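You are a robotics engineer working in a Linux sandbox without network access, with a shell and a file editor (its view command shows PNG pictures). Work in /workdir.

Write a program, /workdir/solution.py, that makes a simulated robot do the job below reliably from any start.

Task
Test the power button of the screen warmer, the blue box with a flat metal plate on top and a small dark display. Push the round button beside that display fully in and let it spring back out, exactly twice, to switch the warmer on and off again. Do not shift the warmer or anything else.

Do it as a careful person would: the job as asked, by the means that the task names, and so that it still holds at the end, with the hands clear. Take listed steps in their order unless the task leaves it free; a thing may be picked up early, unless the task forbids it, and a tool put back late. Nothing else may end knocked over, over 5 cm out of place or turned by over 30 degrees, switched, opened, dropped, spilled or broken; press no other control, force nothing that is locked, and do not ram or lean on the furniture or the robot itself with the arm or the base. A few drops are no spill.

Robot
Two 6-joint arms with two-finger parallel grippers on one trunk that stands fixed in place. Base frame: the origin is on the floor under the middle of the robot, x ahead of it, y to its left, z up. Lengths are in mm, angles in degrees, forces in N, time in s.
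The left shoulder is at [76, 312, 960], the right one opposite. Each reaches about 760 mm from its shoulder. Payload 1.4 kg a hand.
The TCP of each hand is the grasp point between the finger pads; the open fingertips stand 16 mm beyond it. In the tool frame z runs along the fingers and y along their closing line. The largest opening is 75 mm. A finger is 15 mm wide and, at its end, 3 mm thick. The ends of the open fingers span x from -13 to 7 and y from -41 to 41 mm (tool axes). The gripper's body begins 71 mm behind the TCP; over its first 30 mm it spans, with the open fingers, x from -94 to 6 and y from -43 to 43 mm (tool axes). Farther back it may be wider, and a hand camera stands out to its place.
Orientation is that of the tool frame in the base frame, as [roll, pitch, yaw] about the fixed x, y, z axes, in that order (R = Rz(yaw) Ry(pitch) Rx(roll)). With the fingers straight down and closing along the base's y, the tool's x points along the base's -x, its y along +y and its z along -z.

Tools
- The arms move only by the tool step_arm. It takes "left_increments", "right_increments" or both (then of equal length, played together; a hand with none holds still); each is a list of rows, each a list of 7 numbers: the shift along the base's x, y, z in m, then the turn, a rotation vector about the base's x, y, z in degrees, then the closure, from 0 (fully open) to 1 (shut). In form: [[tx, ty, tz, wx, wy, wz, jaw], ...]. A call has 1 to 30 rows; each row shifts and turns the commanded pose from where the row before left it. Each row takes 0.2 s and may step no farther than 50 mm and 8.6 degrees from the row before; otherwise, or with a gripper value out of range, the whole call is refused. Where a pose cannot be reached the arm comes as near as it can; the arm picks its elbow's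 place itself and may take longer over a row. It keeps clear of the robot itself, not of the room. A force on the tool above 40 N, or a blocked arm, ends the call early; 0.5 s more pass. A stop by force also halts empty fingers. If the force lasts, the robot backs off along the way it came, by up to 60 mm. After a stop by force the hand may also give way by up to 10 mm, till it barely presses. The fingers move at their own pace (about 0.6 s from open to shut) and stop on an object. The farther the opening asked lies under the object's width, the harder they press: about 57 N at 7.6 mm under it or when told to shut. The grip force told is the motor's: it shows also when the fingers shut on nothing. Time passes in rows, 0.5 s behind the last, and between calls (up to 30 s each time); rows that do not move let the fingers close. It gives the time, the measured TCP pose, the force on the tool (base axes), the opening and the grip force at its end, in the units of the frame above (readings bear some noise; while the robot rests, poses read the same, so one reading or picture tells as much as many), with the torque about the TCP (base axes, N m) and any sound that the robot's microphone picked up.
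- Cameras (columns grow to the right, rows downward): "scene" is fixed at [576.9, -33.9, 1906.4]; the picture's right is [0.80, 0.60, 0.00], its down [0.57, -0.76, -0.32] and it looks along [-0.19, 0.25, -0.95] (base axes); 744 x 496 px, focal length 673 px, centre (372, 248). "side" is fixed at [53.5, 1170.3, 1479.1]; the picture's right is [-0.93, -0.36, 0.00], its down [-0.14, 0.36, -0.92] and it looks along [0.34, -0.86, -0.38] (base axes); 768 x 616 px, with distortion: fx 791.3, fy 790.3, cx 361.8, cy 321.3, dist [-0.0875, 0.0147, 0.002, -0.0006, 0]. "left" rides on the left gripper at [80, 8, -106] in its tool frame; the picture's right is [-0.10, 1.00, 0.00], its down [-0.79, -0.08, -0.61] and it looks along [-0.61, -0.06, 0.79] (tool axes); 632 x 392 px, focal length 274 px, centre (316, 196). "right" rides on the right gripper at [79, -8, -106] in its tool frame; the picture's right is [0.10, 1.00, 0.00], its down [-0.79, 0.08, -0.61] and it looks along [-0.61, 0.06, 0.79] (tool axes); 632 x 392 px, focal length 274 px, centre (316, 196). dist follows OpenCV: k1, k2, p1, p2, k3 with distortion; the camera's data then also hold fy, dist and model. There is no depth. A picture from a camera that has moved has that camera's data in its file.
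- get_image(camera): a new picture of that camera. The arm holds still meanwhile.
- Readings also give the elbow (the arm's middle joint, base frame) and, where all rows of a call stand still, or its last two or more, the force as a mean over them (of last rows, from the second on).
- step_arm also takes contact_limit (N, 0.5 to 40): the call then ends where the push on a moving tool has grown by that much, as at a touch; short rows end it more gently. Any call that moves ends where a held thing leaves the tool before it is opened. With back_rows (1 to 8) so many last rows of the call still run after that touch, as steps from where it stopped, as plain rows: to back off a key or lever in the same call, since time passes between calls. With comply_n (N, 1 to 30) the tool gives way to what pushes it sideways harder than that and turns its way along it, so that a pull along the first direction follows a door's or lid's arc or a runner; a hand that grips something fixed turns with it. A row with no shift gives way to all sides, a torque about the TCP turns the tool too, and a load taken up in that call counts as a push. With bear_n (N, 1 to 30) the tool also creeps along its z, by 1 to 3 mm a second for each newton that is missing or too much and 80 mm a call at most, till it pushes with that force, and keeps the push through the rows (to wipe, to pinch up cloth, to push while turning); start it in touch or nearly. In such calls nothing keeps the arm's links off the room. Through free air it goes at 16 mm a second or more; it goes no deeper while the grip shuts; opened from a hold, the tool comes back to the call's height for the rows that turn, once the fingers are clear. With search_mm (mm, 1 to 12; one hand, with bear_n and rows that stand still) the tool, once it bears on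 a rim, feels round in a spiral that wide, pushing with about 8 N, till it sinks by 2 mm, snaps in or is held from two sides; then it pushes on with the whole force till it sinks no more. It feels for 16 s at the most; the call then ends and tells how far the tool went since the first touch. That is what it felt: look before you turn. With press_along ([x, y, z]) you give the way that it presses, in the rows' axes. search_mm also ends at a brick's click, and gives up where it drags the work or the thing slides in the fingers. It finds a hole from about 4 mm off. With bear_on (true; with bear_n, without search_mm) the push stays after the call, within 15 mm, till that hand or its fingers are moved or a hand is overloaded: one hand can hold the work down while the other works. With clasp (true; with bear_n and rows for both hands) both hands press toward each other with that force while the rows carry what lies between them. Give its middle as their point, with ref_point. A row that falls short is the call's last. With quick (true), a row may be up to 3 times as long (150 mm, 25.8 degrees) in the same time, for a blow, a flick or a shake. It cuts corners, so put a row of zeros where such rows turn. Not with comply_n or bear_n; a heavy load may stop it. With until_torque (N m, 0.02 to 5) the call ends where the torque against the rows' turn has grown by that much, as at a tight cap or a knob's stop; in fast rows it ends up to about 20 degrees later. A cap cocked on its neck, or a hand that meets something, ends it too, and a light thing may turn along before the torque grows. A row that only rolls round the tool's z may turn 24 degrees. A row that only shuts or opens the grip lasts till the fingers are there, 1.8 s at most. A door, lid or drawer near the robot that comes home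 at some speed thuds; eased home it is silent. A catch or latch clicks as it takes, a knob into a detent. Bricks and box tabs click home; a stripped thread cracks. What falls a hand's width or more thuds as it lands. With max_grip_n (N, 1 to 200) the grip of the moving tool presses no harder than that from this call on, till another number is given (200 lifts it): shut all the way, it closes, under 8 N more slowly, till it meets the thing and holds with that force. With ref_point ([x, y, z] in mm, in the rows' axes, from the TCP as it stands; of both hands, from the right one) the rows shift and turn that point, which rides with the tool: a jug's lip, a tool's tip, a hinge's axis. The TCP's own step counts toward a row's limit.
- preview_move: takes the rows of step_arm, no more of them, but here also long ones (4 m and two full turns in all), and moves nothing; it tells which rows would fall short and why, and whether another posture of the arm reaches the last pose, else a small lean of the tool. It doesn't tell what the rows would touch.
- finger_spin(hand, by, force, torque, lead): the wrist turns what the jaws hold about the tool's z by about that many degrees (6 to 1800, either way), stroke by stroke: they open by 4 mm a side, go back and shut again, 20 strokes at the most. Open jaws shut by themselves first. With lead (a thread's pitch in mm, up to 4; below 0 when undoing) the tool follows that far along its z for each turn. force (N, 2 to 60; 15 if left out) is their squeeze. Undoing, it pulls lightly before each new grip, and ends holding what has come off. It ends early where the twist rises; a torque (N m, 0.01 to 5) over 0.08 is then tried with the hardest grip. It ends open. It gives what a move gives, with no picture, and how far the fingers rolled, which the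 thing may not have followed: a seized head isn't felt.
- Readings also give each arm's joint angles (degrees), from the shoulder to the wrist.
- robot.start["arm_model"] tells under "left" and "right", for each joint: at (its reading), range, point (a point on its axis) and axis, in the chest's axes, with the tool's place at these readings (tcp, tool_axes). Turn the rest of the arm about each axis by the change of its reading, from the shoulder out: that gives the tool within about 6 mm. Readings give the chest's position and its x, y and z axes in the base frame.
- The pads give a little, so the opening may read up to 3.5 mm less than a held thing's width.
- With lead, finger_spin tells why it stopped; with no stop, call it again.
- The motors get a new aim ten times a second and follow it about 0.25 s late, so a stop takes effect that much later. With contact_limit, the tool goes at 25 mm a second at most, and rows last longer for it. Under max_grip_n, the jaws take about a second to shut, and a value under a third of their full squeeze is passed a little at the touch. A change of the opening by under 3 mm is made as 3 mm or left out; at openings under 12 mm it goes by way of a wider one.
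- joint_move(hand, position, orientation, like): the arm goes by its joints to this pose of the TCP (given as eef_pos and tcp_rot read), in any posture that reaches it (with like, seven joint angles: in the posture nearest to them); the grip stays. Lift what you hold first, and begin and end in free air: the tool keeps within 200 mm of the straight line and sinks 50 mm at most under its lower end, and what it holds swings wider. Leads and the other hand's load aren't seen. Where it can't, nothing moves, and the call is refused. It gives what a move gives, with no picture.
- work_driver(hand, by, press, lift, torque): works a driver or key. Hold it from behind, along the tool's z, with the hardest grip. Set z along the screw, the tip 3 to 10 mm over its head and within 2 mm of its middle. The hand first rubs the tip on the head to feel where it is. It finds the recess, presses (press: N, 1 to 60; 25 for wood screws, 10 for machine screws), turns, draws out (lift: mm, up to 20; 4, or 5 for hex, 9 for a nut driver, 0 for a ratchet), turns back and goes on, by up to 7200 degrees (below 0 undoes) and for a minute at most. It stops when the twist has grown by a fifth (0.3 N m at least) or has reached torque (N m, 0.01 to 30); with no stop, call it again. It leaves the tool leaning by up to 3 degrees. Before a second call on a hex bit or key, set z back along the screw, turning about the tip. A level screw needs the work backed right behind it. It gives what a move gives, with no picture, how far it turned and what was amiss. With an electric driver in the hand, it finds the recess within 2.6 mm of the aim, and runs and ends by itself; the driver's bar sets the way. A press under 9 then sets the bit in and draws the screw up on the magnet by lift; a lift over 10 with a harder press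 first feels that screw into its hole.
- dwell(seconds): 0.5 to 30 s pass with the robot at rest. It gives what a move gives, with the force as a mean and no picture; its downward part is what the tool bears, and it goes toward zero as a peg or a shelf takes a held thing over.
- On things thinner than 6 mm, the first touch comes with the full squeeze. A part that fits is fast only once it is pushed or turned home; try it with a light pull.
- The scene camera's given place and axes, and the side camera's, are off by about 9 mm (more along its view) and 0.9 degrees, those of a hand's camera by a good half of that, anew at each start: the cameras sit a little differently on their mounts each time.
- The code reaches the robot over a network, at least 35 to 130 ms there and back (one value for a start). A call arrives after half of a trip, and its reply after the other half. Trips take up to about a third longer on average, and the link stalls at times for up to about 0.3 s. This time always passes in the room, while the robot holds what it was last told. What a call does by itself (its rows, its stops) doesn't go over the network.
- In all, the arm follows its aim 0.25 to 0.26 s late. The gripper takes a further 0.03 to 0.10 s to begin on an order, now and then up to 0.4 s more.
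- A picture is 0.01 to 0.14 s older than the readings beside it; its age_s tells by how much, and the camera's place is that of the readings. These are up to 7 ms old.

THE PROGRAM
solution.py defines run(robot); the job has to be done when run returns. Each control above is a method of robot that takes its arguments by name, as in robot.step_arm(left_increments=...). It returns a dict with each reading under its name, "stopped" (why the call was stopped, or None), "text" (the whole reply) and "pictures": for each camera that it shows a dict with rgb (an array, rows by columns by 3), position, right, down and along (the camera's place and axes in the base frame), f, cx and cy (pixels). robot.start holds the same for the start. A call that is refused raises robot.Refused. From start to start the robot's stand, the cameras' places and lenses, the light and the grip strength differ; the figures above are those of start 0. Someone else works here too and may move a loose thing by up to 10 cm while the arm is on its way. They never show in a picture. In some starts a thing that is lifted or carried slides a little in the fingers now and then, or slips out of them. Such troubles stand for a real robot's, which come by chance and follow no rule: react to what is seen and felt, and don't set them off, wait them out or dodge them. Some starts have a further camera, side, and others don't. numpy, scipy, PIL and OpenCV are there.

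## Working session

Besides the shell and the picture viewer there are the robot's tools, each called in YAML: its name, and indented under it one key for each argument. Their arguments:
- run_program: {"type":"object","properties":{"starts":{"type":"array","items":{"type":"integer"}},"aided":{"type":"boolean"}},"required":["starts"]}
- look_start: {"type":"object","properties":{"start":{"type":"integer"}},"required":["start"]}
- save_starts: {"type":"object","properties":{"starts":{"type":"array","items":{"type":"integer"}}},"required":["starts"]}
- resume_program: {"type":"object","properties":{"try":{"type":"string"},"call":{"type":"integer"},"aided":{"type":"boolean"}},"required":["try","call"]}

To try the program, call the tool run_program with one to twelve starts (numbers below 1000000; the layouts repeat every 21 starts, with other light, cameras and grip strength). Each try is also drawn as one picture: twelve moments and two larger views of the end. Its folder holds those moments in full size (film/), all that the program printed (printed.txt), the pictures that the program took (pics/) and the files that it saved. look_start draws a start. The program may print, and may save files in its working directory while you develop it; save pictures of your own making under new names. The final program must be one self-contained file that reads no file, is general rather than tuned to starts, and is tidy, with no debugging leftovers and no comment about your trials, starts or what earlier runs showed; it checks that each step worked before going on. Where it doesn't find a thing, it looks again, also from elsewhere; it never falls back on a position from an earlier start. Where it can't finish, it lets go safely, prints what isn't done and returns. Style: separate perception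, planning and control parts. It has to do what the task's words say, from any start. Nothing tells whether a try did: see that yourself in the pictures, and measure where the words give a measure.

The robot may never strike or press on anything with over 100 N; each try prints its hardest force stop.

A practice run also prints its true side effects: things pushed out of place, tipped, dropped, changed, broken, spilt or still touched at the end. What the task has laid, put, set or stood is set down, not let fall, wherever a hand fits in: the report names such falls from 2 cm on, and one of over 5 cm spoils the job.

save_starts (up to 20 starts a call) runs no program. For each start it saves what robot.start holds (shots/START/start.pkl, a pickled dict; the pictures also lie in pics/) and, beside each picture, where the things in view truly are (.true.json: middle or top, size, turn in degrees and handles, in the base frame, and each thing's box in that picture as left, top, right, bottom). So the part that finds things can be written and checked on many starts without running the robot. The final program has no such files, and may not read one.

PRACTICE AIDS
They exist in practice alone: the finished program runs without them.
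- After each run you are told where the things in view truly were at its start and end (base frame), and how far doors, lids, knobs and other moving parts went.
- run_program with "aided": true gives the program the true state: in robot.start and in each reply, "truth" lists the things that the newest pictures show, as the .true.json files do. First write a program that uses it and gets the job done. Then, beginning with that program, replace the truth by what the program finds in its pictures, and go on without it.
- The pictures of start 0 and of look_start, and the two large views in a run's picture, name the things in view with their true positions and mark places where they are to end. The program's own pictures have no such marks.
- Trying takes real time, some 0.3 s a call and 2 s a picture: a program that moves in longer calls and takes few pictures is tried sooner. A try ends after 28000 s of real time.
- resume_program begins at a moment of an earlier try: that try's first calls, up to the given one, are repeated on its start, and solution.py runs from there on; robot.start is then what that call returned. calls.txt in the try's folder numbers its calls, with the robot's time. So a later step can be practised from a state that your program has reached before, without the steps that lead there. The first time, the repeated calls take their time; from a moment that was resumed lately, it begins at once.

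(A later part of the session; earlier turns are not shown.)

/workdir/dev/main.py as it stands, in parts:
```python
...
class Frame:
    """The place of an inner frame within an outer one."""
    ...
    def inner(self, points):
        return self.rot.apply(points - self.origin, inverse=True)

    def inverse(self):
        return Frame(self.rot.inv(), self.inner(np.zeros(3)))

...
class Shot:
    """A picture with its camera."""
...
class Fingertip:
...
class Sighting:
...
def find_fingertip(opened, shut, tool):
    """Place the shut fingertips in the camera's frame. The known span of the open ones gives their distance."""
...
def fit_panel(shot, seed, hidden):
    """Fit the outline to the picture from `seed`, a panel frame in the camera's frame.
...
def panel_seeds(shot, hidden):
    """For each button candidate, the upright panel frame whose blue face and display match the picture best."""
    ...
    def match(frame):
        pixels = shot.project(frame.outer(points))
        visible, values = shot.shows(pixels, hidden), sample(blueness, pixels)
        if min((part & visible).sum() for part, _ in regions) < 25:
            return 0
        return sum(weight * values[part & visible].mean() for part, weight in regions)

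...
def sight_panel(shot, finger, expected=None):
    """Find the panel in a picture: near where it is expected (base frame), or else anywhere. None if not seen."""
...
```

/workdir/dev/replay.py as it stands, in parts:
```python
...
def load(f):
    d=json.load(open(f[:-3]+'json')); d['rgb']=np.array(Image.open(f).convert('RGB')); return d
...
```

```bash
cd /workdir && cat solution.py
```

```text
"""Test the screen warmer's power button: push it fully in and let it out again, exactly twice.

The left hand's camera sees both the shut fingertips and the warmer's front panel, so the fingertip is steered
relative to the button by sight. The arm's own readings serve only to carry a sighting over to the next picture.

Panel frame: origin on the front face in the middle of the button, x into the face, y to the left, z up.
Lengths are in mm and angles in degrees.
"""
from dataclasses import dataclass
from itertools import product

import cv2
import numpy as np
from scipy import ndimage
from scipy.optimize import least_squares
from scipy.spatial.transform import Rotation

X, Y, Z = np.eye(3)

# The warmer's front, in the panel frame.
BODY_RIGHT, BODY_LEFT, BODY_BOTTOM, BODY_TOP, BODY_FILLET = -32.0, 168.0, -22.0, 16.0, 4.0
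DISPLAY_RIGHT, DISPLAY_LEFT, DISPLAY_HALF_HEIGHT, DISPLAY_PROUD = 33.0, 79.0, 11.0, 0.3
BUTTON_RADIUS, RING_RADIUS, RING_PROUD = 10.0, 8.0, 1.45
BUTTON_STROKE = 1.0  # till it is flush with the face

# The fingers, in the tool frame: the corner of the shut pair that the camera sees, and how far apart the open ends are.
NOMINAL_TIP = np.array([6.0, 0.0, 16.0])
OPEN_SPAN = 78.0


class Setback(Exception):
    """A step did not work out."""


def unit(v):
    return v / np.linalg.norm(v, axis=-1, keepdims=True)


@dataclass
class Frame:
    """The place of an inner frame within an outer one."""
    rot: Rotation
    origin: np.ndarray

    def outer(self, points):
        return self.rot.apply(points) + self.origin

    def inner(self, points):
        return self.rot.apply(points - self.origin, inverse=True)

    def inverse(self):
        return Frame(self.rot.inv(), self.inner(np.zeros(3)))

    def __mul__(self, other):
        return Frame(self.rot * other.rot, self.outer(other.origin))


# ---------------------------------------------------------------------------------------------------- perception

DISPLAY_LOWER, DISPLAY_UPPER, DISPLAY_NEAR, DISPLAY_FAR, BODY_LOWER, BODY_END, RING = range(7)
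LEAST_PROBES = {DISPLAY_LOWER: 4, DISPLAY_UPPER: 4, DISPLAY_NEAR: 4, BODY_LOWER: 6, RING: 12}


def white_balanced(rgb):
    """The picture without its colour cast, taking the room's most common colour for grey."""
    pixels = rgb[::4, ::4].reshape(-1, 3) + 1
    return rgb / np.median(pixels / pixels[:, 1:2], axis=0)


class Shot:
    """A picture with its camera."""

    def __init__(self, picture):
        self.rgb = white_balanced(np.asarray(picture["rgb"], np.float32))
        self.focal = float(picture["f"])
        self.centre = np.array([picture["cx"], picture["cy"]], float) - 0.5
        axes = np.array([picture["right"], picture["down"], picture["along"]], float)
        self.camera = Frame(Rotation.from_matrix(axes.T), np.array(picture["position"], float))

    def project(self, points):
        return self.centre + self.focal * points[..., :2] / np.maximum(points[..., 2:], 1e-3)

    def ray(self, pixels):
        flat = (pixels - self.centre) / self.focal
        return np.concatenate([flat, np.ones(flat.shape[:-1] + (1,))], -1)

    def shows(self, pixels, hidden):
        size = np.array(self.rgb.shape[1::-1])
        return (pixels > 4).all(-1) & (pixels < size - 5).all(-1) & (sample(hidden, pixels) < 0.01)


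@dataclass
class Fingertip:
    point: np.ndarray  # in the camera's frame
    hidden: np.ndarray  # the pixels that the shut fingers cover


@dataclass
class Sighting:
    panel: Frame  # in the base frame
    tip: np.ndarray  # in the panel frame
    travel: float  # how far the button is in
    lit: bool


def sample(image, pixels):
    return ndimage.map_coordinates(image, [pixels[..., 1], pixels[..., 0]], order=1, mode="nearest")


def finger_end(grey, background, guess, ahead):
    """The pixel of the foremost point of a dark finger that one picture shows near `guess` and the other does not."""
    zoom, half = 4, 45
    middle = np.round(guess)

    def window(image):
        patch = cv2.getRectSubPix(image, (2 * half + 1, 2 * half + 1), tuple(map(float, middle)))
        return cv2.resize(patch, None, fx=zoom, fy=zoom, interpolation=cv2.INTER_CUBIC)

    front, behind = window(grey), window(background)
    covered = front < 0.65 * behind
    if covered.sum() < 40 * zoom ** 2:
        return None
    tone = np.median(front[covered])
    darker = (front < (behind + tone) / 2) & (behind > 1.5 * tone)
    # The background may shift a little between the pictures: its thin or pale slivers are no part of the finger.
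    labels, count = ndimage.label(ndimage.binary_opening(darker & (front < 1.5 * tone), iterations=zoom + 1))
    if count == 0:
        return None
    core = labels == 1 + np.argmax(np.bincount(labels.ravel())[1:])
    finger = darker & (ndimage.distance_transform_edt(~core) <= 1.5 * zoom)
    pixels = (np.argwhere(finger)[:, ::-1] + 0.5) / zoom - 0.5 - half + middle
    along = pixels @ ahead
    end = np.sort(along)[-6:].mean()
    cap = pixels[along > end - 2].mean(0)
    return cap + ahead * (end - cap @ ahead)


def find_fingertip(opened, shut, tool):
    """Place the shut fingertips in the camera's frame. The known span of the open ones gives their distance."""
    mount = shut.camera.inverse() * tool
    expected = mount.outer(NOMINAL_TIP + np.outer([0, -0.5, 0.5], OPEN_SPAN * Y))
    guesses = shut.project(expected)
    across = unit(guesses[2] - guesses[1])
    ahead = np.array([across[1], -across[0]])
    grey_open, grey_shut = opened.rgb.mean(2), shut.rgb.mean(2)
    ends = [finger_end(grey_shut, grey_open, guesses[0], ahead)]
    ends += [finger_end(grey_open, grey_shut, guess, ahead) for guess in guesses[1:]]
    if any(end is None for end in ends):
        return None
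    spread = shut.ray(np.array(ends)) * expected[:, 2:] / expected[0, 2]
    depth = OPEN_SPAN / np.linalg.norm(spread[2] - spread[1])
    point = depth * spread[0]
    off_middle = np.linalg.norm(point - depth * spread[1:].mean(0))
    if off_middle > 0.8 or np.linalg.norm(point - expected[0]) > 30:
        return None
    spine = ends[0] - np.outer(np.arange(8, 30), ahead)
    labels, _ = ndimage.label(grey_shut < 1.6 * np.median(sample(grey_shut, spine)))
    columns, rows = np.round(spine).astype(int).T
    fingers = np.isin(labels, labels[rows, columns]) & (labels > 0)
    return Fingertip(point, ndimage.binary_dilation(fingers, iterations=3).astype(np.float32))


def outline(eye):
    """Probes along the panel's edges as seen from `eye`: points, tangents, outward directions and kinds."""
    parts = []

    def add(kind, points, tangent, outward):
        parts.append((points, np.broadcast_to(tangent, points.shape), np.broadcast_to(outward, points.shape),
                      np.full(len(points), kind)))

    def add_rounded(kind, axis, tangent, outward):
        grazing = unit(np.cross(axis - eye, tangent))
        grazing *= np.sign(grazing @ (outward - X))[:, None]
        add(kind, axis + BODY_FILLET * grazing, tangent, grazing)

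    x, h, r = -DISPLAY_PROUD, DISPLAY_HALF_HEIGHT, BODY_FILLET
    for kind, side in ((DISPLAY_LOWER, -1), (DISPLAY_UPPER, 1)):
        add(kind, np.linspace([x, DISPLAY_RIGHT + 2.5, side * h], [x, DISPLAY_LEFT - 2.5, side * h], 14), Y, side * Z)
    for kind, y, side in ((DISPLAY_NEAR, DISPLAY_RIGHT, -1), (DISPLAY_FAR, DISPLAY_LEFT, 1)):
        add(kind, np.linspace([x, y, 2.5 - h], [x, y, h - 2.5], 10), Z, side * Y)
    z = BODY_BOTTOM + r
    add_rounded(BODY_LOWER, np.linspace([r, BODY_RIGHT + 5, z], [r, BODY_LEFT - 5, z], 48), Y, -Z)
    for y, side in ((BODY_RIGHT + r, -1), (BODY_LEFT - r, 1)):
        if side * (y - eye[1]) > 0:
            add_rounded(BODY_END, np.linspace([r, y, z + 1], [r, y, BODY_TOP], 12), Z, side * Y)
    angles = np.linspace(0, 2 * np.pi, 36, endpoint=False)
    radial = np.outer(np.cos(angles), Y) + np.outer(np.sin(angles), Z)
    add(RING, RING_RADIUS * radial - RING_PROUD * X, np.cross(X, radial), radial)
    return [np.concatenate(column) for column in zip(*parts)]


def locate_edges(shot, pixels, normals, kinds, reach):
    """For each probe, the pixel of its kind of edge within `reach` along its normal, and whether there is one."""
    step = 0.25
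    offsets = np.arange(-reach - 3, reach + 3 + step / 2, step)
    lines = pixels[:, None] + normals[:, None] * offsets[:, None]
    sideways = 0.8 * (normals[:, ::-1] * [1, -1])[:, None]
    strips = np.stack([lines - sideways, lines, lines + sideways])
    red, blue = (sample(shot.rgb[..., channel], strips).mean(0) for channel in (0, 2))

    def derivative(profiles, order):
        return ndimage.gaussian_filter1d(profiles, 0.8 / step, axis=1, order=order, mode="nearest") / step ** order

    response = np.select([kinds[:, None] <= DISPLAY_FAR, kinds[:, None] == RING],
                         [derivative(blue, 1), -derivative(red, 2)], -derivative(blue - red, 1))
    peaks = (response == ndimage.maximum_filter1d(response, 3, axis=1)) & (np.abs(offsets) <= reach)
    best = np.clip((response * peaks * np.exp(-0.5 * (offsets / (1.2 * reach)) ** 2)).argmax(1), 1, len(offsets) - 2)
    probes = np.arange(len(pixels))
    before, peak, after = (response[probes, best + k] for k in (-1, 0, 1))
    fraction = np.clip(0.5 * (before - after) / np.minimum(before - 2 * peak + after, -1e-6), -1, 1)
    return pixels + normals * (offsets[best] + step * fraction)[:, None], peaks[probes, best] & (peak > 3)


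def fit_panel(shot, seed, hidden):
    """Fit the outline to the picture from `seed`, a panel frame in the camera's frame.

    Returns the number of probes that agree, the frame and the button's travel, or None if the panel is not there.
    """
    frame, travel = seed, BUTTON_STROKE / 2
    for reach, button_stiffness in ((8, 2), (4, 2), (2.5, 0.1), (1.5, 0.1)):
        points, tangents, outwards, kinds = outline(frame.inner(np.zeros(3)))
        sliding = np.outer(kinds == RING, X)
        # Blur widens the blue into its dark or grey surroundings by a fraction of a pixel.
        bleeding = np.select([kinds <= DISPLAY_FAR, kinds == RING], [1.0, 0.0], 0.75)
        placed = points + travel * sliding
        pixels = shot.project(frame.outer(placed))
        normals = unit(shot.project(frame.outer(placed + 0.1 * tangents)) - pixels + 1e-9)[:, ::-1] * [1, -1]
        outside = shot.project(frame.outer(placed + 0.1 * outwards)) - pixels
        normals *= np.sign(np.sum(normals * outside, 1))[:, None]
        edges, found = locate_edges(shot, pixels, normals, kinds, reach)
        visible = shot.shows(pixels, hidden)
        found &= visible
        if found.sum() < 20:
            return None

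        def moved(v, start=frame):
            return Frame(Rotation.from_rotvec(v[:3] / 100) * start.rot, start.origin + v[3:6])

        def misfit(v):
            drawn = shot.project(moved(v).outer(points + v[6] * sliding))
            return np.sum((drawn - edges) * normals, 1) - v[7] * bleeding

        def residuals(v):
            turned = (moved(v).rot * seed.rot.inv()).as_rotvec(degrees=True)
            priors = np.r_[0.02 * turned, button_stiffness * (v[6] - BUTTON_STROKE / 2), v[7] - 0.45]
            return np.r_[misfit(v)[found], reach * priors]

        best = least_squares(residuals, np.r_[np.zeros(6), travel, 0.45], loss="cauchy", f_scale=0.2 * reach,
                             max_nfev=25).x
        frame, travel = moved(best), best[6]
    agreeing = found & (np.abs(misfit(best)) < 0.7)
    complete = all(agreeing[kinds == kind].sum() >= least for kind, least in LEAST_PROBES.items())
    upright = (shot.camera * frame).rot.apply(Z)[2] > np.cos(np.radians(15))
    if not (complete and upright and agreeing.sum() > 0.7 * visible.sum()):
        return None
    return agreeing.sum(), frame, travel


def button_candidates(shot, blue):
    """Where the button might be, in the camera's frame: dark oval holes in the blue, ranged by their width."""
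    brightness = shot.rgb.max(2)
    labels, _ = ndimage.label(ndimage.binary_fill_holes(blue) & ~blue)
    for label in np.flatnonzero(np.bincount(labels.ravel()) > 25)[1:]:
        hole = labels == label
        if np.median(brightness[hole]) > np.median(brightness[ndimage.binary_dilation(hole, iterations=4) & blue]):
            continue
        rays = unit(shot.ray(np.argwhere(hole)[:, ::-1]))
        half_width = 2 * np.sqrt(np.linalg.eigvalsh(np.cov(rays.T))[-1])
        yield unit(rays.mean(0)) * BUTTON_RADIUS / half_width


def panel_seeds(shot, hidden):
    """For each button candidate, the upright panel frame whose blue face and display match the picture best."""
    red, green, blue = cv2.GaussianBlur(shot.rgb, (0, 0), 0.7).transpose(2, 0, 1)
    mask = (blue - red > 0.25 * blue + 3) & (green > red) & (blue > 0.97 * green)
    blueness = cv2.GaussianBlur(mask.astype(np.float32), (0, 0), 1)
    y, z = (grid.ravel() for grid in np.mgrid[BODY_RIGHT - 10:DISPLAY_LEFT + 10:3, BODY_BOTTOM - 7:BODY_TOP + 2:3])
    points = np.outer(y, Y) + np.outer(z, Z)
    display = (y > DISPLAY_RIGHT) & (y < DISPLAY_LEFT) & (np.abs(z) < DISPLAY_HALF_HEIGHT)
    beyond = (y < BODY_RIGHT) | (z < BODY_BOTTOM)
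    face = ~display & ~beyond & (np.hypot(y, z) > BUTTON_RADIUS)
    regions = ((face, 1.0), (display, -0.7), (beyond, -0.3))

    def match(frame):
        pixels = shot.project(frame.outer(points))
        visible, values = shot.shows(pixels, hidden), sample(blueness, pixels)
        if min((part & visible).sum() for part, _ in regions) < 25:
            return 0
        return sum(weight * values[part & visible].mean() for part, weight in regions)

    for button in button_candidates(shot, mask):
        bearing = np.degrees(np.arctan2(*shot.camera.rot.apply(button)[1::-1]))
        turns = [shot.camera.rot.inv() * Rotation.from_euler("xz", [lean, bearing + yaw], degrees=True)
                 for yaw, lean in product(range(-72, 73, 6), (-6, -3, 0, 3, 6))]
        frames = (Frame(turn, scale * button + turn.apply(X))
                  for turn, scale in product(turns, (0.84, 0.92, 1, 1.08, 1.16)))
        best = max(frames, key=match)
        if match(best) > 0.55:
            yield best


def display_is_lit(shot, frame, hidden):
    y, z = (grid.ravel() for grid in np.mgrid[DISPLAY_RIGHT + 2:DISPLAY_LEFT - 2:0.7, -9:9:0.7])
    pixels = shot.project(frame.outer(np.outer(y, Y) + np.outer(z, Z)))
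    pixels = pixels[shot.shows(pixels, hidden)]
    red, blue = (sample(shot.rgb[..., channel], pixels) for channel in (0, 2))
    return bool(np.mean((red > 110) & (red > blue + 30)) > 0.03)


def sight_panel(shot, finger, expected=None):
    """Find the panel in a picture: near where it is expected (base frame), or else anywhere. None if not seen."""
    fit = expected and fit_panel(shot, shot.camera.inverse() * expected, finger.hidden)
    if not fit:
        fits = (fit_panel(shot, seed, finger.hidden) for seed in panel_seeds(shot, finger.hidden))
        fit = max(filter(None, fits), key=lambda candidate: candidate[0], default=None)
    if not fit:
        return None
    _, frame, travel = fit
    return Sighting(shot.camera * frame, frame.inner(finger.point), travel, display_is_lit(shot, frame, finger.hidden))


# ------------------------------------------------------------------------------------------------------ planning

def attitude(pitch, yaw, roll=0):
    """The fingers swung forward from straight down by `pitch`, headed `yaw` to the left and rolled about themselves."""
    return Rotation.from_euler("ZYZ", [yaw, 180 - pitch, roll], degrees=True)


# Poses high over the counter, from which the hand's camera looks across it.
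LOOKOUTS = [Frame(attitude(pitch, yaw), np.array(place, float)) for place, pitch, yaw in (
    ((440, 240, 1090), 48, -20), ((420, 160, 1120), 35, -10), ((420, 300, 1120), 40, 15), ((440, 100, 1110), 45, -40))]
# Poses that show the fingers against different backgrounds, and how well two measurements of them have to agree.
FINGER_POSES = [Frame(attitude(pitch, yaw), LOOKOUTS[0].origin)
                for pitch, yaw in ((62, -10), (56, -25), (66, -30), (52, 0), (60, 10), (42, -10))]
FINGER_AGREEMENT = 1.2

# Attitudes in the panel frame. The hand slants down over what lies before the warmer, one corner of the fingertips
# leads, and the camera looks at the button from the display's side. The later ones reach farther.
PRESS_ATTITUDES = [attitude(54, -20, 80), attitude(55, -27, 80), attitude(56, -33, 85), attitude(59, -34, 88)]
SPARE_REACHES = (30, 20, 10)

# Fingertip goals in the panel frame, each with how closely it has to be met.
WAY_IN = [((-110, 90, 80), 40), ((-65, 42, 38), 18)]

# The spot aimed at (y, z), how far off it the fingertip may be, and the depths between which it has to be lined up.
AIM, OFF_CENTRE = np.array([0.5, 0.5]), 3.0
READY_DEPTH, LAST_DEPTH = -7.5, -5.5
# The depth of the tracked point when the leading corner of the fingertips meets the button.
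TOUCH_DEPTH = -3.2

# Pushing bends the soft arm downward and the fingertip would slide along, so a move against the button also rises.
PRESSING_WAY = np.array([1.0, 0.35, 0.9])
# The push grows with the lead of the command over the fingertip; it stays well short of sliding the warmer.
STROKE_LEAD, FURTHER_LEAD, MOST_LEAD = 7.0, 2.5, 13.0
MOST_SLIDE = 4.0

# Moves in the panel frame. The arm sags as it reverses, so letting go rises to keep the hand level.
LET_GO, STAND_OFF, CLEAR_OFF = (-15, -2, 14), (-45, 16, 18), (-50, 50, 80)


def tool_goal(panel, turn, goal, tip_in_tool=NOMINAL_TIP):
    """The tool's pose in the base frame that puts the fingertip at `goal`, with attitude `turn` in the panel frame."""
    return panel * Frame(turn, np.asarray(goal) - turn.apply(tip_in_tool))


def glide_path(x):
    """Where the fingertip belongs across the face (y, z) at depth `x`: it comes down from the upper left."""
    return AIM + np.array([0.85, 0.65]) * np.maximum(0, [-20 - x, -12 - x])


def is_ready(tip):
    return tip[0] > READY_DEPTH and np.linalg.norm(tip[1:] - AIM) < OFF_CENTRE


def gliding_step(tip):
    """The next move through free air, in the panel frame: along the glide path and toward it.

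    It always advances, since the joints' friction would store up a purely sideways move and let it loose later.
    """
    gap = max(0.0, READY_DEPTH - tip[0])
    onward, most = min(1.5 + 0.35 * gap, 16), 3 + 0.4 * gap
    gains = np.array([0.7, min(0.35 + 0.02 * gap, 0.8)])
    correction = np.clip(gains * (glide_path(tip[0]) - tip[1:]), -most, most)
    return np.r_[onward, glide_path(tip[0] + onward) - glide_path(tip[0]) + correction]


def centring(tip):
    return np.r_[0, np.clip(0.5 * (AIM - tip[1:]), -2, 2)]


def stroke(tip):
    """Up to the button and on in one go, so that it passes its switching point without wavering."""
    return [max(0.0, TOUCH_DEPTH - tip[0]) * X + centring(tip), STROKE_LEAD * PRESSING_WAY]


def further_push(tip):
    return [FURTHER_LEAD * PRESSING_WAY + centring(tip)]


def is_at_stop(travel, travel_before):
    """The button is all the way in when it shows its whole stroke and a harder push took it no farther."""
    return travel > 0.8 * BUTTON_STROKE and travel - travel_before < 0.15 * BUTTON_STROKE


# ------------------------------------------------------------------------------------------------------- control

class Hand:
    """The left arm with its gripper and camera."""

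    def __init__(self, robot):
        self.robot = robot
        self.reading = robot.start
        self.closure = 0

    @property
    def tool(self):
        return Frame(Rotation.from_euler("xyz", self.reading["left_tcp_rot"], degrees=True),
                     np.array(self.reading["left_eef_pos"], float))

    def rows(self, shift, turn=np.zeros(3), pace=20):
        count = int(max(1, np.ceil(np.linalg.norm(shift) / pace), np.ceil(np.linalg.norm(turn) / 5)))
        return [[*map(float, shift / 1000 / count), *map(float, turn / count), self.closure]] * count

    def rows_to(self, goal, pace):
        return self.rows(goal.origin - self.tool.origin, (goal.rot * self.tool.rot.inv()).as_rotvec(degrees=True), pace)

    def play(self, rows, settle=2):
        rows = rows + self.rows(np.zeros(3)) * settle
        for first in range(0, len(rows), 30):
            try:
                self.reading = self.robot.step_arm(left_increments=rows[first:first + 30])
            except self.robot.Refused as refusal:
                raise Setback(f"a move was refused ({refusal})") from refusal
            if self.reading["stopped"]:
                raise Setback(f"the arm was stopped ({self.reading['stopped']})")

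    def shift(self, *shifts):
        self.play([row for shift in shifts for row in self.rows(shift)])

    def go(self, goal):
        self.play(self.rows_to(goal, pace=30))

    def reaches(self, goal):
        return "every row is in reach" in self.robot.preview_move(left_increments=self.rows_to(goal, 45)[:30])["text"]

    def set_closure(self, closure):
        if closure != self.closure:
            self.closure = closure
            self.play([], settle=5)

    def shot(self):
        return Shot(self.robot.get_image(camera="left")["pictures"]["left"])


class ButtonTest:
    """The job: find the warmer, then line up, push and let go until it has switched twice."""

    PRESSES = 2
    ATTEMPTS = 4
    GLIDES = 5

    def __init__(self, robot):
        self.hand = Hand(robot)
        self.finger = None
        self.seen = None
        self.near = False
        self.display_states = []
        self.clicks = 0
        self.full_presses = 0
        self.stuck = False

    @property
    def switchings(self):
        return max(len(self.display_states) - 1, self.clicks)

    @property
    def pending(self):
        return self.switchings < self.PRESSES and not self.stuck

    def look(self):
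        """Take a fresh sighting of the panel, and note each change of its display."""
        for _ in range(2):
            seen = sight_panel(self.hand.shot(), self.finger, self.seen.panel)
            if seen:
                self.seen = seen
                if self.display_states[-1:] != [seen.lit]:
                    self.display_states.append(seen.lit)
                return
        raise Setback("the warmer's panel was lost from view")

    def shift(self, *shifts):
        self.hand.shift(*self.seen.panel.rot.apply(shifts))

    def measure_fingertip(self):
        """Measure where the camera sees the fingertips until two measurements agree. The fingers end shut."""
        points = []
        for pose in FINGER_POSES:
            self.hand.go(pose)
            self.hand.set_closure(0)
            opened = self.hand.shot()
            self.hand.set_closure(1)
            finger = find_fingertip(opened, self.hand.shot(), self.hand.tool)
            if finger:
                for point in points:
                    if np.linalg.norm(finger.point - point) < FINGER_AGREEMENT:
                        return Fingertip((finger.point + point) / 2, finger.hidden)
                points.append(finger.point)
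        raise Setback("the fingertips could not be made out")

    def find_warmer(self, first):
        for lookout in LOOKOUTS[first:] + LOOKOUTS[:first]:
            self.hand.go(lookout)
            seen = sight_panel(self.hand.shot(), self.finger)
            if seen:
                self.seen = seen
                return
        raise Setback("the warmer's button was not found")

    def reachable_attitude(self):
        for spare, turn in product(SPARE_REACHES, PRESS_ATTITUDES):
            if self.hand.reaches(tool_goal(self.seen.panel, turn, (spare, 0, 12))):
                return turn
        raise Setback("the button is out of reach")

    def come_near(self):
        for goal, tolerance in WAY_IN:
            for _ in range(3):
                tip_in_tool = self.hand.tool.inner(self.seen.panel.outer(self.seen.tip))
                target = tool_goal(self.seen.panel, self.reachable_attitude(), goal, tip_in_tool)
                self.near = True
                self.hand.go(target)
                self.look()
                if np.linalg.norm(self.seen.tip - goal) < tolerance:
                    break
            else:
                raise Setback("the hand did not get before the warmer")

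    def line_up(self):
        """Glide in to just before the button. Tells whether the fingertip arrived before its middle."""
        for _ in range(16):
            before = self.seen.panel
            self.shift(gliding_step(self.seen.tip))
            self.look()
            if np.linalg.norm(self.seen.panel.origin - before.origin) > 15:
                raise Setback("the warmer has been moved")
            if is_ready(self.seen.tip) or self.seen.tip[0] > LAST_DEPTH:
                return is_ready(self.seen.tip)
        raise Setback("the fingertip did not get to the button")

    def push(self):
        """Press until the warmer has switched and the button is at its stop."""
        start, switchings = self.seen, self.switchings
        moves, commanded, travel = stroke(start.tip), 0.0, 0.0
        while commanded - (self.seen.tip[0] - start.tip[0]) < MOST_LEAD:
            self.shift(*moves)
            self.clicks += "click" in self.hand.reading["text"]
            self.look()
            commanded += sum(move[0] for move in moves)
            travel_before, travel = travel, self.seen.travel - start.travel
            if start.panel.inner(self.seen.panel.origin)[0] > MOST_SLIDE:
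                print("The warmer began to give way, so the push was ended.")
                return
            switched = self.switchings > switchings
            if switched and is_at_stop(travel, travel_before):
                self.full_presses += 1
                return
            if switched and travel < 0.3 * BUTTON_STROKE:
                print("The fingertip slid off the button, so the push was ended before it could switch again.")
                return
            moves = further_push(self.seen.tip)

    def release(self):
        self.shift(LET_GO, STAND_OFF)
        self.look()
        if self.seen.tip[0] > -20:
            raise Setback("the fingertip did not come off the button")
        self.stuck = self.seen.travel > 0.7 * BUTTON_STROKE

    def clear_off(self):
        if self.near:
            self.near = False
            try:
                self.shift(LET_GO, CLEAR_OFF)
            except Setback as setback:
                print(f"While clearing off, {setback}.")

    def attempt(self, number):
        self.finger = self.finger or self.measure_fingertip()
        self.find_warmer(number % len(LOOKOUTS))
        self.come_near()
        for _ in range(self.GLIDES):
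            if self.pending:
                if self.line_up():
                    self.push()
                self.release()

    def carry_out(self):
        for number in range(self.ATTEMPTS):
            try:
                self.attempt(number)
            except Setback as setback:
                print(f"Setback: {setback}.")
            finally:
                self.clear_off()
            if not self.pending:
                return

    def report(self):
        faults = []
        if self.switchings != self.PRESSES:
            faults.append(f"the warmer switched {self.switchings} times instead of {self.PRESSES}")
        if self.full_presses < self.switchings:
            faults.append(f"only {self.full_presses} of the presses were seen to go fully in")
        if self.stuck:
            faults.append("the button did not spring back out")
        if self.display_states[-1:] == [True]:
            faults.append("the warmer is still on")
        print("Not done: " + "; ".join(faults) + "." if faults else "Done: the warmer was switched on and off again.")


def run(robot):
    test = ButtonTest(robot)
    test.carry_out()
    test.report()
```

```bash
cd /workdir && cat > dev/replay2.py <<'EOF'
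"""replay an unaided try: two agreeing finger measurements, then all sightings"""
import sys, glob, json, numpy as np
sys.path.insert(0,'dev'); import main as m
from replay import load
def replay(d):
    fs=sorted(glob.glob(d+'/pics/*_left.png')); fs=[f for f in fs if '/000_' not in f]
    S=[m.Shot(load(f)) for f in fs]
    ax=np.array([[-0.10,1.00,0.00],[-0.79,-0.08,-0.61],[-0.61,-0.06,0.79]])
    cam=m.Frame(m.Rotation.from_matrix(ax.T),np.array([80.,8,-106]))
    pts=[]; fg=None; k=0
    while fg is None and k<12:
        f=m.find_fingertip(S[k],S[k+1],S[k+1].camera*cam.inverse()); k+=2
        if f:
            for p in pts:
                if np.linalg.norm(p-f.point)<1.2: fg=m.Fingertip((p+f.point)/2,f.hidden); break
            pts.append(f.point)
    prev=None; out=[]
    for f,s in zip(fs[k:],S[k:]):
        v=m.sight_panel(s,fg,prev); prev=v.panel if v else prev
        out.append((f,v))
    return fg,out,k
if __name__=='__main__':
    for d in sys.argv[1:]:
        fg,out,k=replay(d)
        s=[]
        for f,v in out:
            if v is None: s.append(f"[{f[-12:-9]} NONE]")
            elif v.tip[0]>-4.5: s.append(f"P({v.travel:.2f},l{int(v.lit)},y{v.tip[1]:.1f},z{v.tip[2]:.1f})")
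            elif s[-1:]!=[f"l{int(v.lit)}"]: s.append(f"l{int(v.lit)}")
        print(d[5:],k//2,' '.join(s), 'end travel %.2f'%out[-1][1].travel)
EOF
ls -d runs/016_* | xargs -P 6 -n 1 python dev/replay2.py; cat runs/016_start4581/calls.txt | head -60; ls runs/016_start4581 runs/016_start4581/pics
```

```text
016_start2227 2 l0 P(0.98,l1,y-1.2,z-1.1) P(1.00,l1,y-1.1,z0.1) l1 P(1.02,l0,y-2.0,z1.5) P(1.00,l0,y-1.9,z-0.2) l0 end travel -0.06
016_start28112 2 l0 P(0.95,l1,y-0.9,z-0.7) P(0.86,l1,y-0.8,z-0.6) l1 P(0.89,l0,y0.1,z0.7) P(0.83,l0,y0.2,z0.7) l0 end travel -0.09
016_start251643 2 l0 P(1.02,l1,y-0.3,z-2.8) P(0.99,l1,y0.0,z-2.5) l1 P(1.03,l0,y-1.4,z-2.7) P(1.00,l0,y0.0,z-1.9) l0 end travel -0.01
016_start1050 2 l0 P(0.90,l1,y-0.3,z-3.5) P(0.99,l1,y-0.2,z-2.7) l1 P(0.92,l0,y-1.1,z-1.9) P(0.93,l0,y0.3,z-0.9) l0 end travel -0.21
016_start16935 2 l0 P(0.92,l1,y-0.5,z-2.6) P(0.99,l1,y-0.3,z-2.2) l1 P(0.99,l0,y-2.4,z-1.3) P(1.03,l0,y-2.2,z-1.3) l0 end travel -0.07
016_start140466 2 l0 P(0.98,l1,y1.1,z2.2) P(1.03,l1,y1.8,z1.4) l1 P(1.05,l0,y1.4,z2.9) P(1.03,l0,y0.8,z0.8) l0 end travel -0.05
016_start3404 2 l0 P(0.83,l1,y-1.2,z-1.3) P(0.79,l1,y-1.1,z-1.7) l1 P(0.80,l0,y-1.9,z0.1) P(0.81,l0,y-2.0,z-0.9) l0 end travel -0.12
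016_start39289 2 l0 P(0.96,l1,y0.2,z-0.0) P(1.03,l1,y0.4,z-1.1) l1 P(1.00,l0,y-0.2,z-0.9) P(1.03,l0,y1.1,z-0.5) l0 end travel -0.02
016_start362820 2 l0 P(1.06,l1,y0.2,z-0.3) P(0.98,l1,y0.4,z-0.1) l1 P(0.97,l0,y-1.6,z-0.5) P(1.03,l0,y-1.7,z-0.7) l0 end travel 0.08
016_start4581 2 l0 P(0.88,l1,y0.3,z-0.9) P(0.91,l1,y0.3,z-1.3) [042 NONE] [044 NONE] l1 P(0.89,l0,y-0.1,z-0.5) P(0.91,l0,y0.8,z-1.5) l0 end travel -0.10
016_start5758 2 l0 P(0.92,l1,y-0.5,z0.5) P(1.02,l1,y-0.0,z0.7) l1 P(1.00,l0,y-2.6,z0.1) P(1.00,l0,y-1.3,z-0.8) l0 end travel -0.04
016_start973997 2 l0 P(0.89,l1,y-1.0,z1.8) P(0.93,l1,y-0.3,z1.3) l1 P(0.88,l0,y-0.5,z1.6) P(0.88,l0,y-0.2,z-0.5) l0 end travel -0.10
1 3.6 s step_arm
2 3.7 s get_image
3 5.7 s step_arm
4 5.8 s get_image
5 7.6 s step_arm
6 10.0 s step_arm
7 10.1 s get_image
8 12.1 s step_arm
9 12.2 s get_image
10 13.6 s step_arm
11 13.7 s get_image
12 14.0 s preview_move
13 18.2 s step_arm
14 18.3 s get_image
15 18.4 s preview_move
16 20.0 s step_arm
17 20.1 s get_image
18 21.5 s step_arm
19 21.6 s get_image
20 23.0 s step_arm
21 23.1 s get_image
22 24.4 s step_arm
23 24.4 s get_image
24 25.7 s step_arm
25 25.7 s get_image
26 27.0 s step_arm
27 27.1 s get_image
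28 28.5 s step_arm
29 28.6 s get_image
30 29.8 s step_arm
31 29.9 s get_image
32 31.4 s step_arm
33 31.4 s get_image
34 32.7 s step_arm
35 32.8 s get_image
36 34.8 s step_arm
37 34.9 s get_image
38 35.2 s get_image
39 38.0 s step_arm
40 42.6 s step_arm
41 42.7 s get_image
42 43.0 s preview_move
43 47.6 s step_arm
44 47.7 s get_image
45 47.8 s preview_move
46 49.4 s step_arm
47 49.5 s get_image
48 50.9 s step_arm
49 51.1 s get_image
50 52.5 s step_arm
51 52.8 s get_image
52 54.1 s step_arm
53 54.1 s get_image
54 55.4 s step_arm
55 55.5 s get_image
56 56.7 s step_arm
57 56.8 s get_image
58 58.0 s step_arm
59 58.1 s get_image
60 59.3 s step_arm
runs/016_start4581:
calls.txt
film
film.png
pics
printed.txt
solution.py

runs/016_start4581/pics:
000_left.json
000_left.png
000_right.json
000_right.png
000_scene.json
000_scene.png
000_side.json
000_side.png
002_left.json
002_left.png
005_left.json
005_left.png
008_left.json
008_left.png
011_left.json
011_left.png
013_left.json
013_left.png
017_left.json
017_left.png
020_left.json
020_left.png
022_left.json
022_left.png
024_left.json
024_left.png
027_left.json
027_left.png
029_left.json
029_left.png
031_left.json
031_left.png
033_left.json
033_left.png
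036_left.json
036_left.png
038_left.json
038_left.png
040_left.json
040_left.png
042_left.json
042_left.png
044_left.json
044_left.png
048_left.json
048_left.png
051_left.json
051_left.png
055_left.json
055_left.png
057_left.json
057_left.png
059_left.json
059_left.png
062_left.json
062_left.png
064_left.json
064_left.png
066_left.json
066_left.png
069_left.json
069_left.png
071_left.json
071_left.png
073_left.json
073_left.png
075_left.json
075_left.png
078_left.json
078_left.png
```

```bash
cd /workdir && python - <<'EOF'
from PIL import Image
fs=['040','042','044','048']
ims=[Image.open(f'runs/016_start4581/pics/{f}_left.png').convert('RGB') for f in fs]
W,H=ims[0].size
o=Image.new('RGB',(2*W,2*H))
for i,im in enumerate(ims): o.paste(im,((i%2)*W,(i//2)*H))
o.save('dev/lost4581.png')
EOF
cat runs/016_start4581/printed.txt
```

```text
Setback: the warmer's panel was lost from view.
Done: the warmer was switched on and off again.
```

View /workdir/dev/lost4581.png

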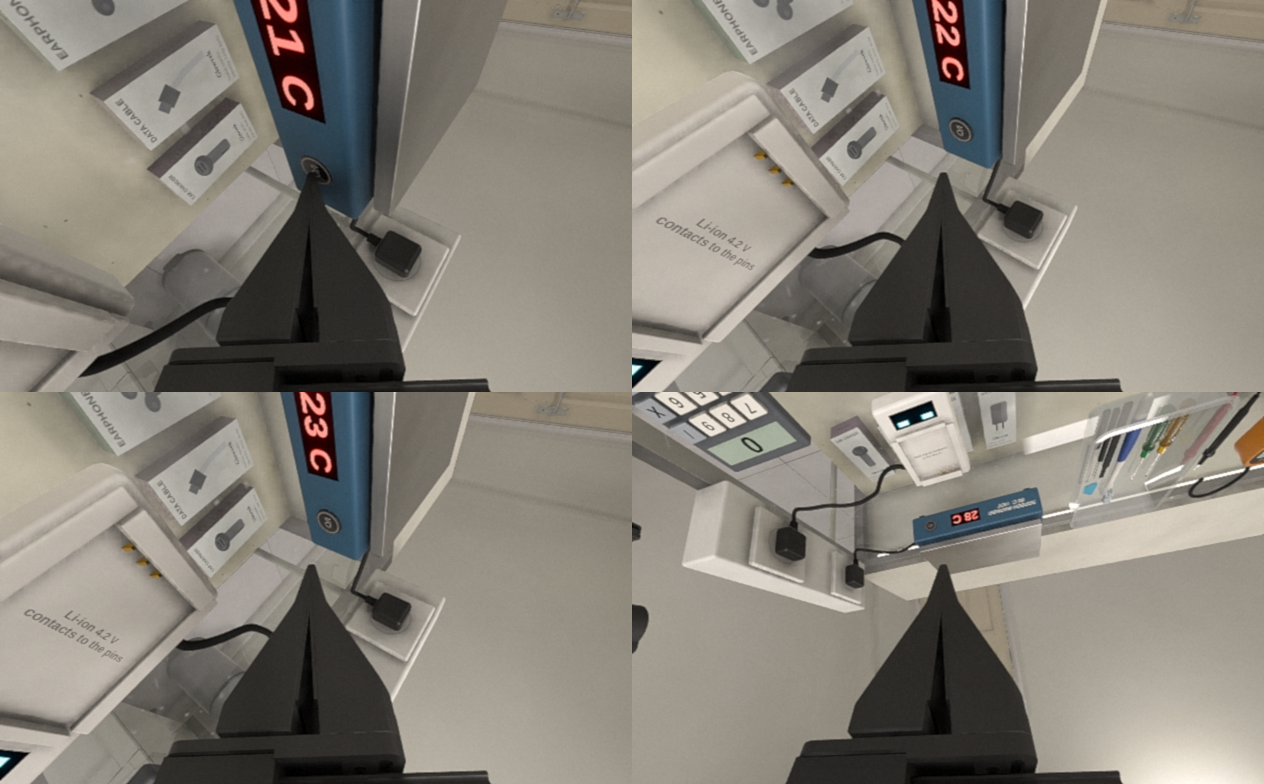

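View /workdir/runs/016_start4581/film.png

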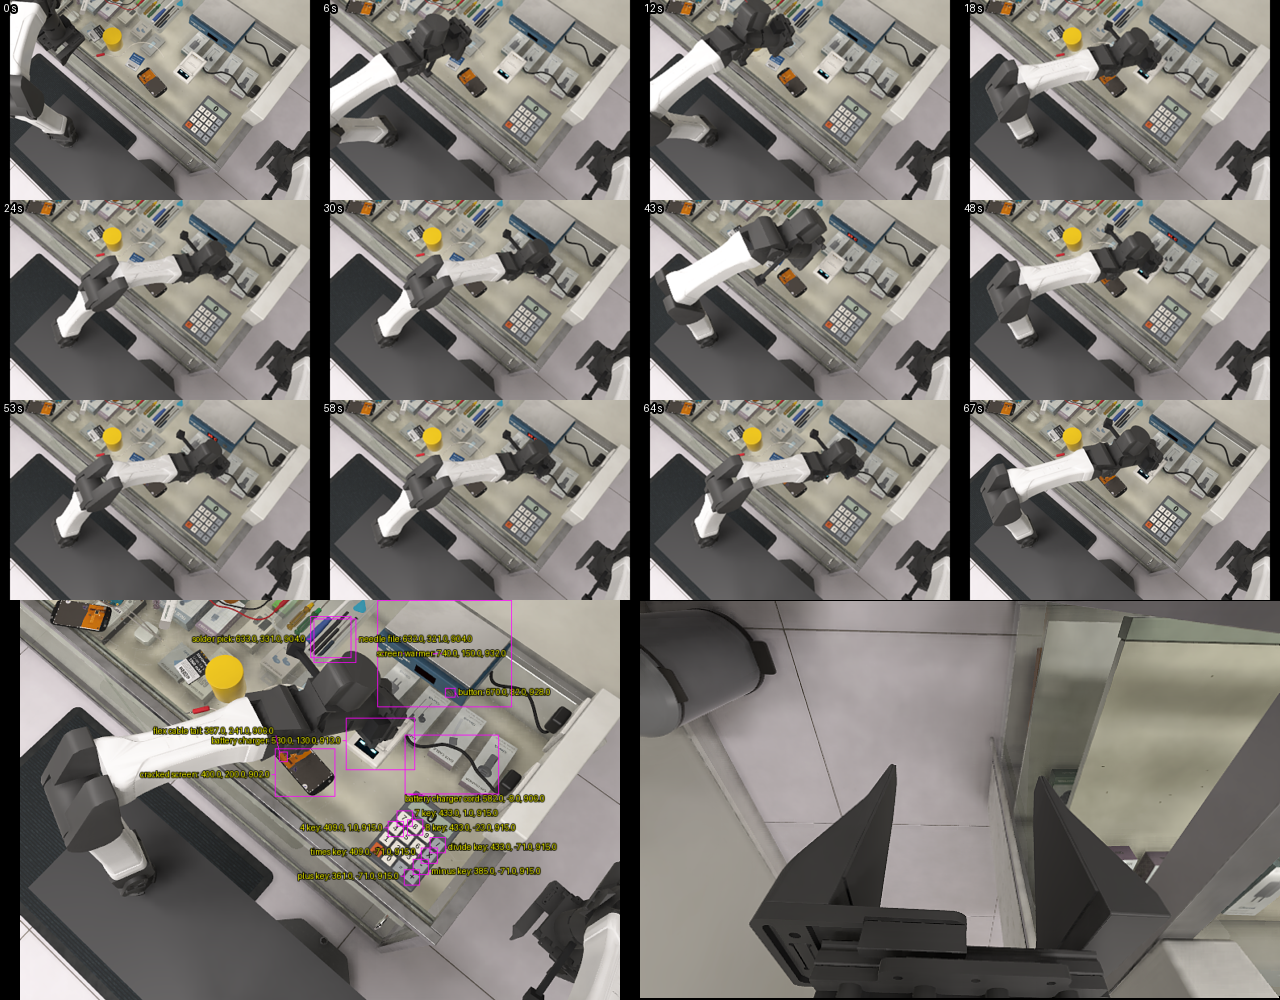

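```bash
cd /workdir && cat > dev/why.py <<'EOF'
import sys, re, numpy as np, inspect
sys.path.insert(0,'dev'); import main as m
from replay import load
from replay2 import replay
d=sys.argv[1]
fg,out,k=replay(d)
src=inspect.getsource(m.fit_panel).replace("    if not (complete and upright","    print('  agree',agreeing.sum(),'vis',visible.sum(),[(int(agreeing[kinds==k].sum()),int(visible[kinds==k].sum())) for k in range(7)],'up',upright,'tip',frame.inner(FG.point))\n    if not (complete and upright")
m.FG=fg
exec(src,m.__dict__)
prev=None
for f,v in out:
    if f[-12:-9] in sys.argv[2:]:
        s=m.Shot(load(f)); print(f)
        print(' tracked'); m.fit_panel(s,s.camera.inverse()*prev,fg.hidden)
        print(' seeds')
        for seed in m.panel_seeds(s,fg.hidden): print('  seed tip',seed.inner(fg.point)); m.fit_panel(s,seed,fg.hidden)
    if v: prev=v.panel
EOF
python dev/why.py runs/016_start4581 040 042 044
```

```text
runs/016_start4581/pics/040_left.png
 tracked
  agree 91 vis 91 [(11, 11), (12, 12), (10, 10), (0, 0), (24, 24), (5, 5), (29, 29)] up True tip [-2.3  0.3 -1.3]
 seeds
runs/016_start4581/pics/042_left.png
 tracked
  agree 68 vis 101 [(10, 10), (10, 10), (2, 10), (0, 0), (23, 23), (12, 12), (11, 36)] up True tip [-45.6  12.2  25.4]
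 seeds
  seed tip [-65.8  38.3  37.9]
  agree 88 vis 122 [(13, 14), (13, 14), (0, 10), (2, 10), (26, 26), (12, 12), (22, 36)] up True tip [-58.8  35.2  32.1]
runs/016_start4581/pics/044_left.png
 tracked
  agree 68 vis 101 [(10, 10), (10, 10), (2, 10), (0, 0), (23, 23), (12, 12), (11, 36)] up True tip [-45.6  12.0  25.3]
 seeds
  seed tip [-65.4  37.8  37.5]
  agree 89 vis 122 [(13, 14), (13, 14), (0, 10), (3, 10), (26, 26), (12, 12), (22, 36)] up True tip [-59.1  35.1  32.3]
```

```bash
cd /workdir && cp dev/main.py dev/main_016.py && cp dev/main.py dev/cand.py && python - <<'EOF'
s=open('dev/cand.py').read()
old=s[s.index("        frames = (Frame(turn, scale * button + turn.apply(X))"):s.index("def display_is_lit")]
new='''        for scale in (0.76, 0.84, 0.92, 1, 1.08, 1.16):
            best = max((Frame(turn, scale * button + turn.apply(X)) for turn in turns), key=match)
            if match(best) > 0.55:
                yield best


'''
s=s.replace(old,new).replace('"""For each button candidate, the upright panel frame whose blue face and display match the picture best."""','"""For each button candidate and distance, the upright panel frame whose face and display match the picture best."""')
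open('dev/cand.py','w').write(s)
EOF
cat > dev/cmpseed.py <<'EOF'
import sys, time, numpy as np
sys.path.insert(0,'dev'); import main as m, cand as c
from replay import load
from replay2 import replay
d=sys.argv[1]
fg,out,k=replay(d)
n=0; r={'m':[0,0,0.],'c':[0,0,0.]}; notes=[]
for f,v in out:
    p=load(f); n+=1
    for name,mod in (('m',m),('c',c)):
        t=time.process_time(); w=mod.sight_panel(mod.Shot(p),fg); r[name][2]+=time.process_time()-t
        if w is None: r[name][0]+=1
        elif v is None: notes.append((f[-12:-9],name,w.tip.round(1).tolist()))
        elif np.linalg.norm(w.tip-v.tip)>0.7+0.03*np.linalg.norm(v.tip): r[name][1]+=1; notes.append((f[-12:-9],name,(w.tip-v.tip).round(1).tolist(),v.tip.round(0).tolist()))
print(d[5:],n,{k:(a,b,round(t/n,2)) for k,(a,b,t) in r.items()},notes)
EOF
nproc; ls -d runs/016_* | OMP_NUM_THREADS=1 xargs -P 6 -n 1 python dev/cmpseed.py
```

```text
2
016_start28112 23 {'m': (8, 0, 0.14), 'c': (7, 0, 0.32)} []
016_start2227 24 {'m': (7, 0, 0.13), 'c': (7, 0, 0.31)} []
016_start16935 24 {'m': (6, 0, 0.14), 'c': (6, 0, 0.33)} []
016_start251643 24 {'m': (8, 0, 0.15), 'c': (8, 0, 0.36)} []
016_start140466 23 {'m': (7, 0, 0.16), 'c': (6, 0, 0.36)} []
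016_start1050 24 {'m': (7, 0, 0.17), 'c': (7, 0, 0.4)} []
016_start362820 23 {'m': (7, 0, 0.14), 'c': (7, 0, 0.31)} []
016_start3404 23 {'m': (7, 0, 0.13), 'c': (7, 0, 0.32)} []
016_start39289 23 {'m': (7, 0, 0.14), 'c': (7, 0, 0.34)} []
016_start5758 23 {'m': (6, 0, 0.14), 'c': (6, 0, 0.32)} []
016_start973997 23 {'m': (7, 0, 0.17), 'c': (7, 0, 0.35)} []
016_start4581 27 {'m': (9, 0, 0.15), 'c': (6, 0, 0.34)} [('042', 'c', [-51.8, 25.1, 28.3]), ('044', 'c', [-52.0, 25.0, 28.4])]
```

```bash
cd /workdir && sed -i 's/"""For each button candidate and distance, the upright panel frame whose face and display match the picture best."""/"""For each button candidate and distance, the upright panel frame that matches the picture best."""/' dev/cand.py && cp dev/cand.py dev/main.py && cp dev/main.py solution.py && diff dev/main_016.py solution.py; awk 'length>120' solution.py | wc -l; python -c "import ast;ast.parse(open('solution.py').read())"; ls -d runs/* | sed 's/.*start//' | sort -un | tr '\n' ' '
```

```text
273c273
<     """For each button candidate, the upright panel frame whose blue face and display match the picture best."""
---
>     """For each button candidate and distance, the upright panel frame that matches the picture best."""
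295,299c295,298
<         frames = (Frame(turn, scale * button + turn.apply(X))
<                   for turn, scale in product(turns, (0.84, 0.92, 1, 1.08, 1.16)))
<         best = max(frames, key=match)
<         if match(best) > 0.55:
<             yield best
---
>         for scale in (0.76, 0.84, 0.92, 1, 1.08, 1.16):
>             best = max((Frame(turn, scale * button + turn.apply(X)) for turn in turns), key=match)
>             if match(best) > 0.55:
>                 yield best
0
0 1 2 3 4 5 6 7 8 9 10 12 13 14 15 21 22 31 105 211 317 423 529 1050 1635 2227 2741 3404 3847 4581 4953 5758 16935 28112 39289 60059 70165 140466 251643 362820 800271 973997 
```

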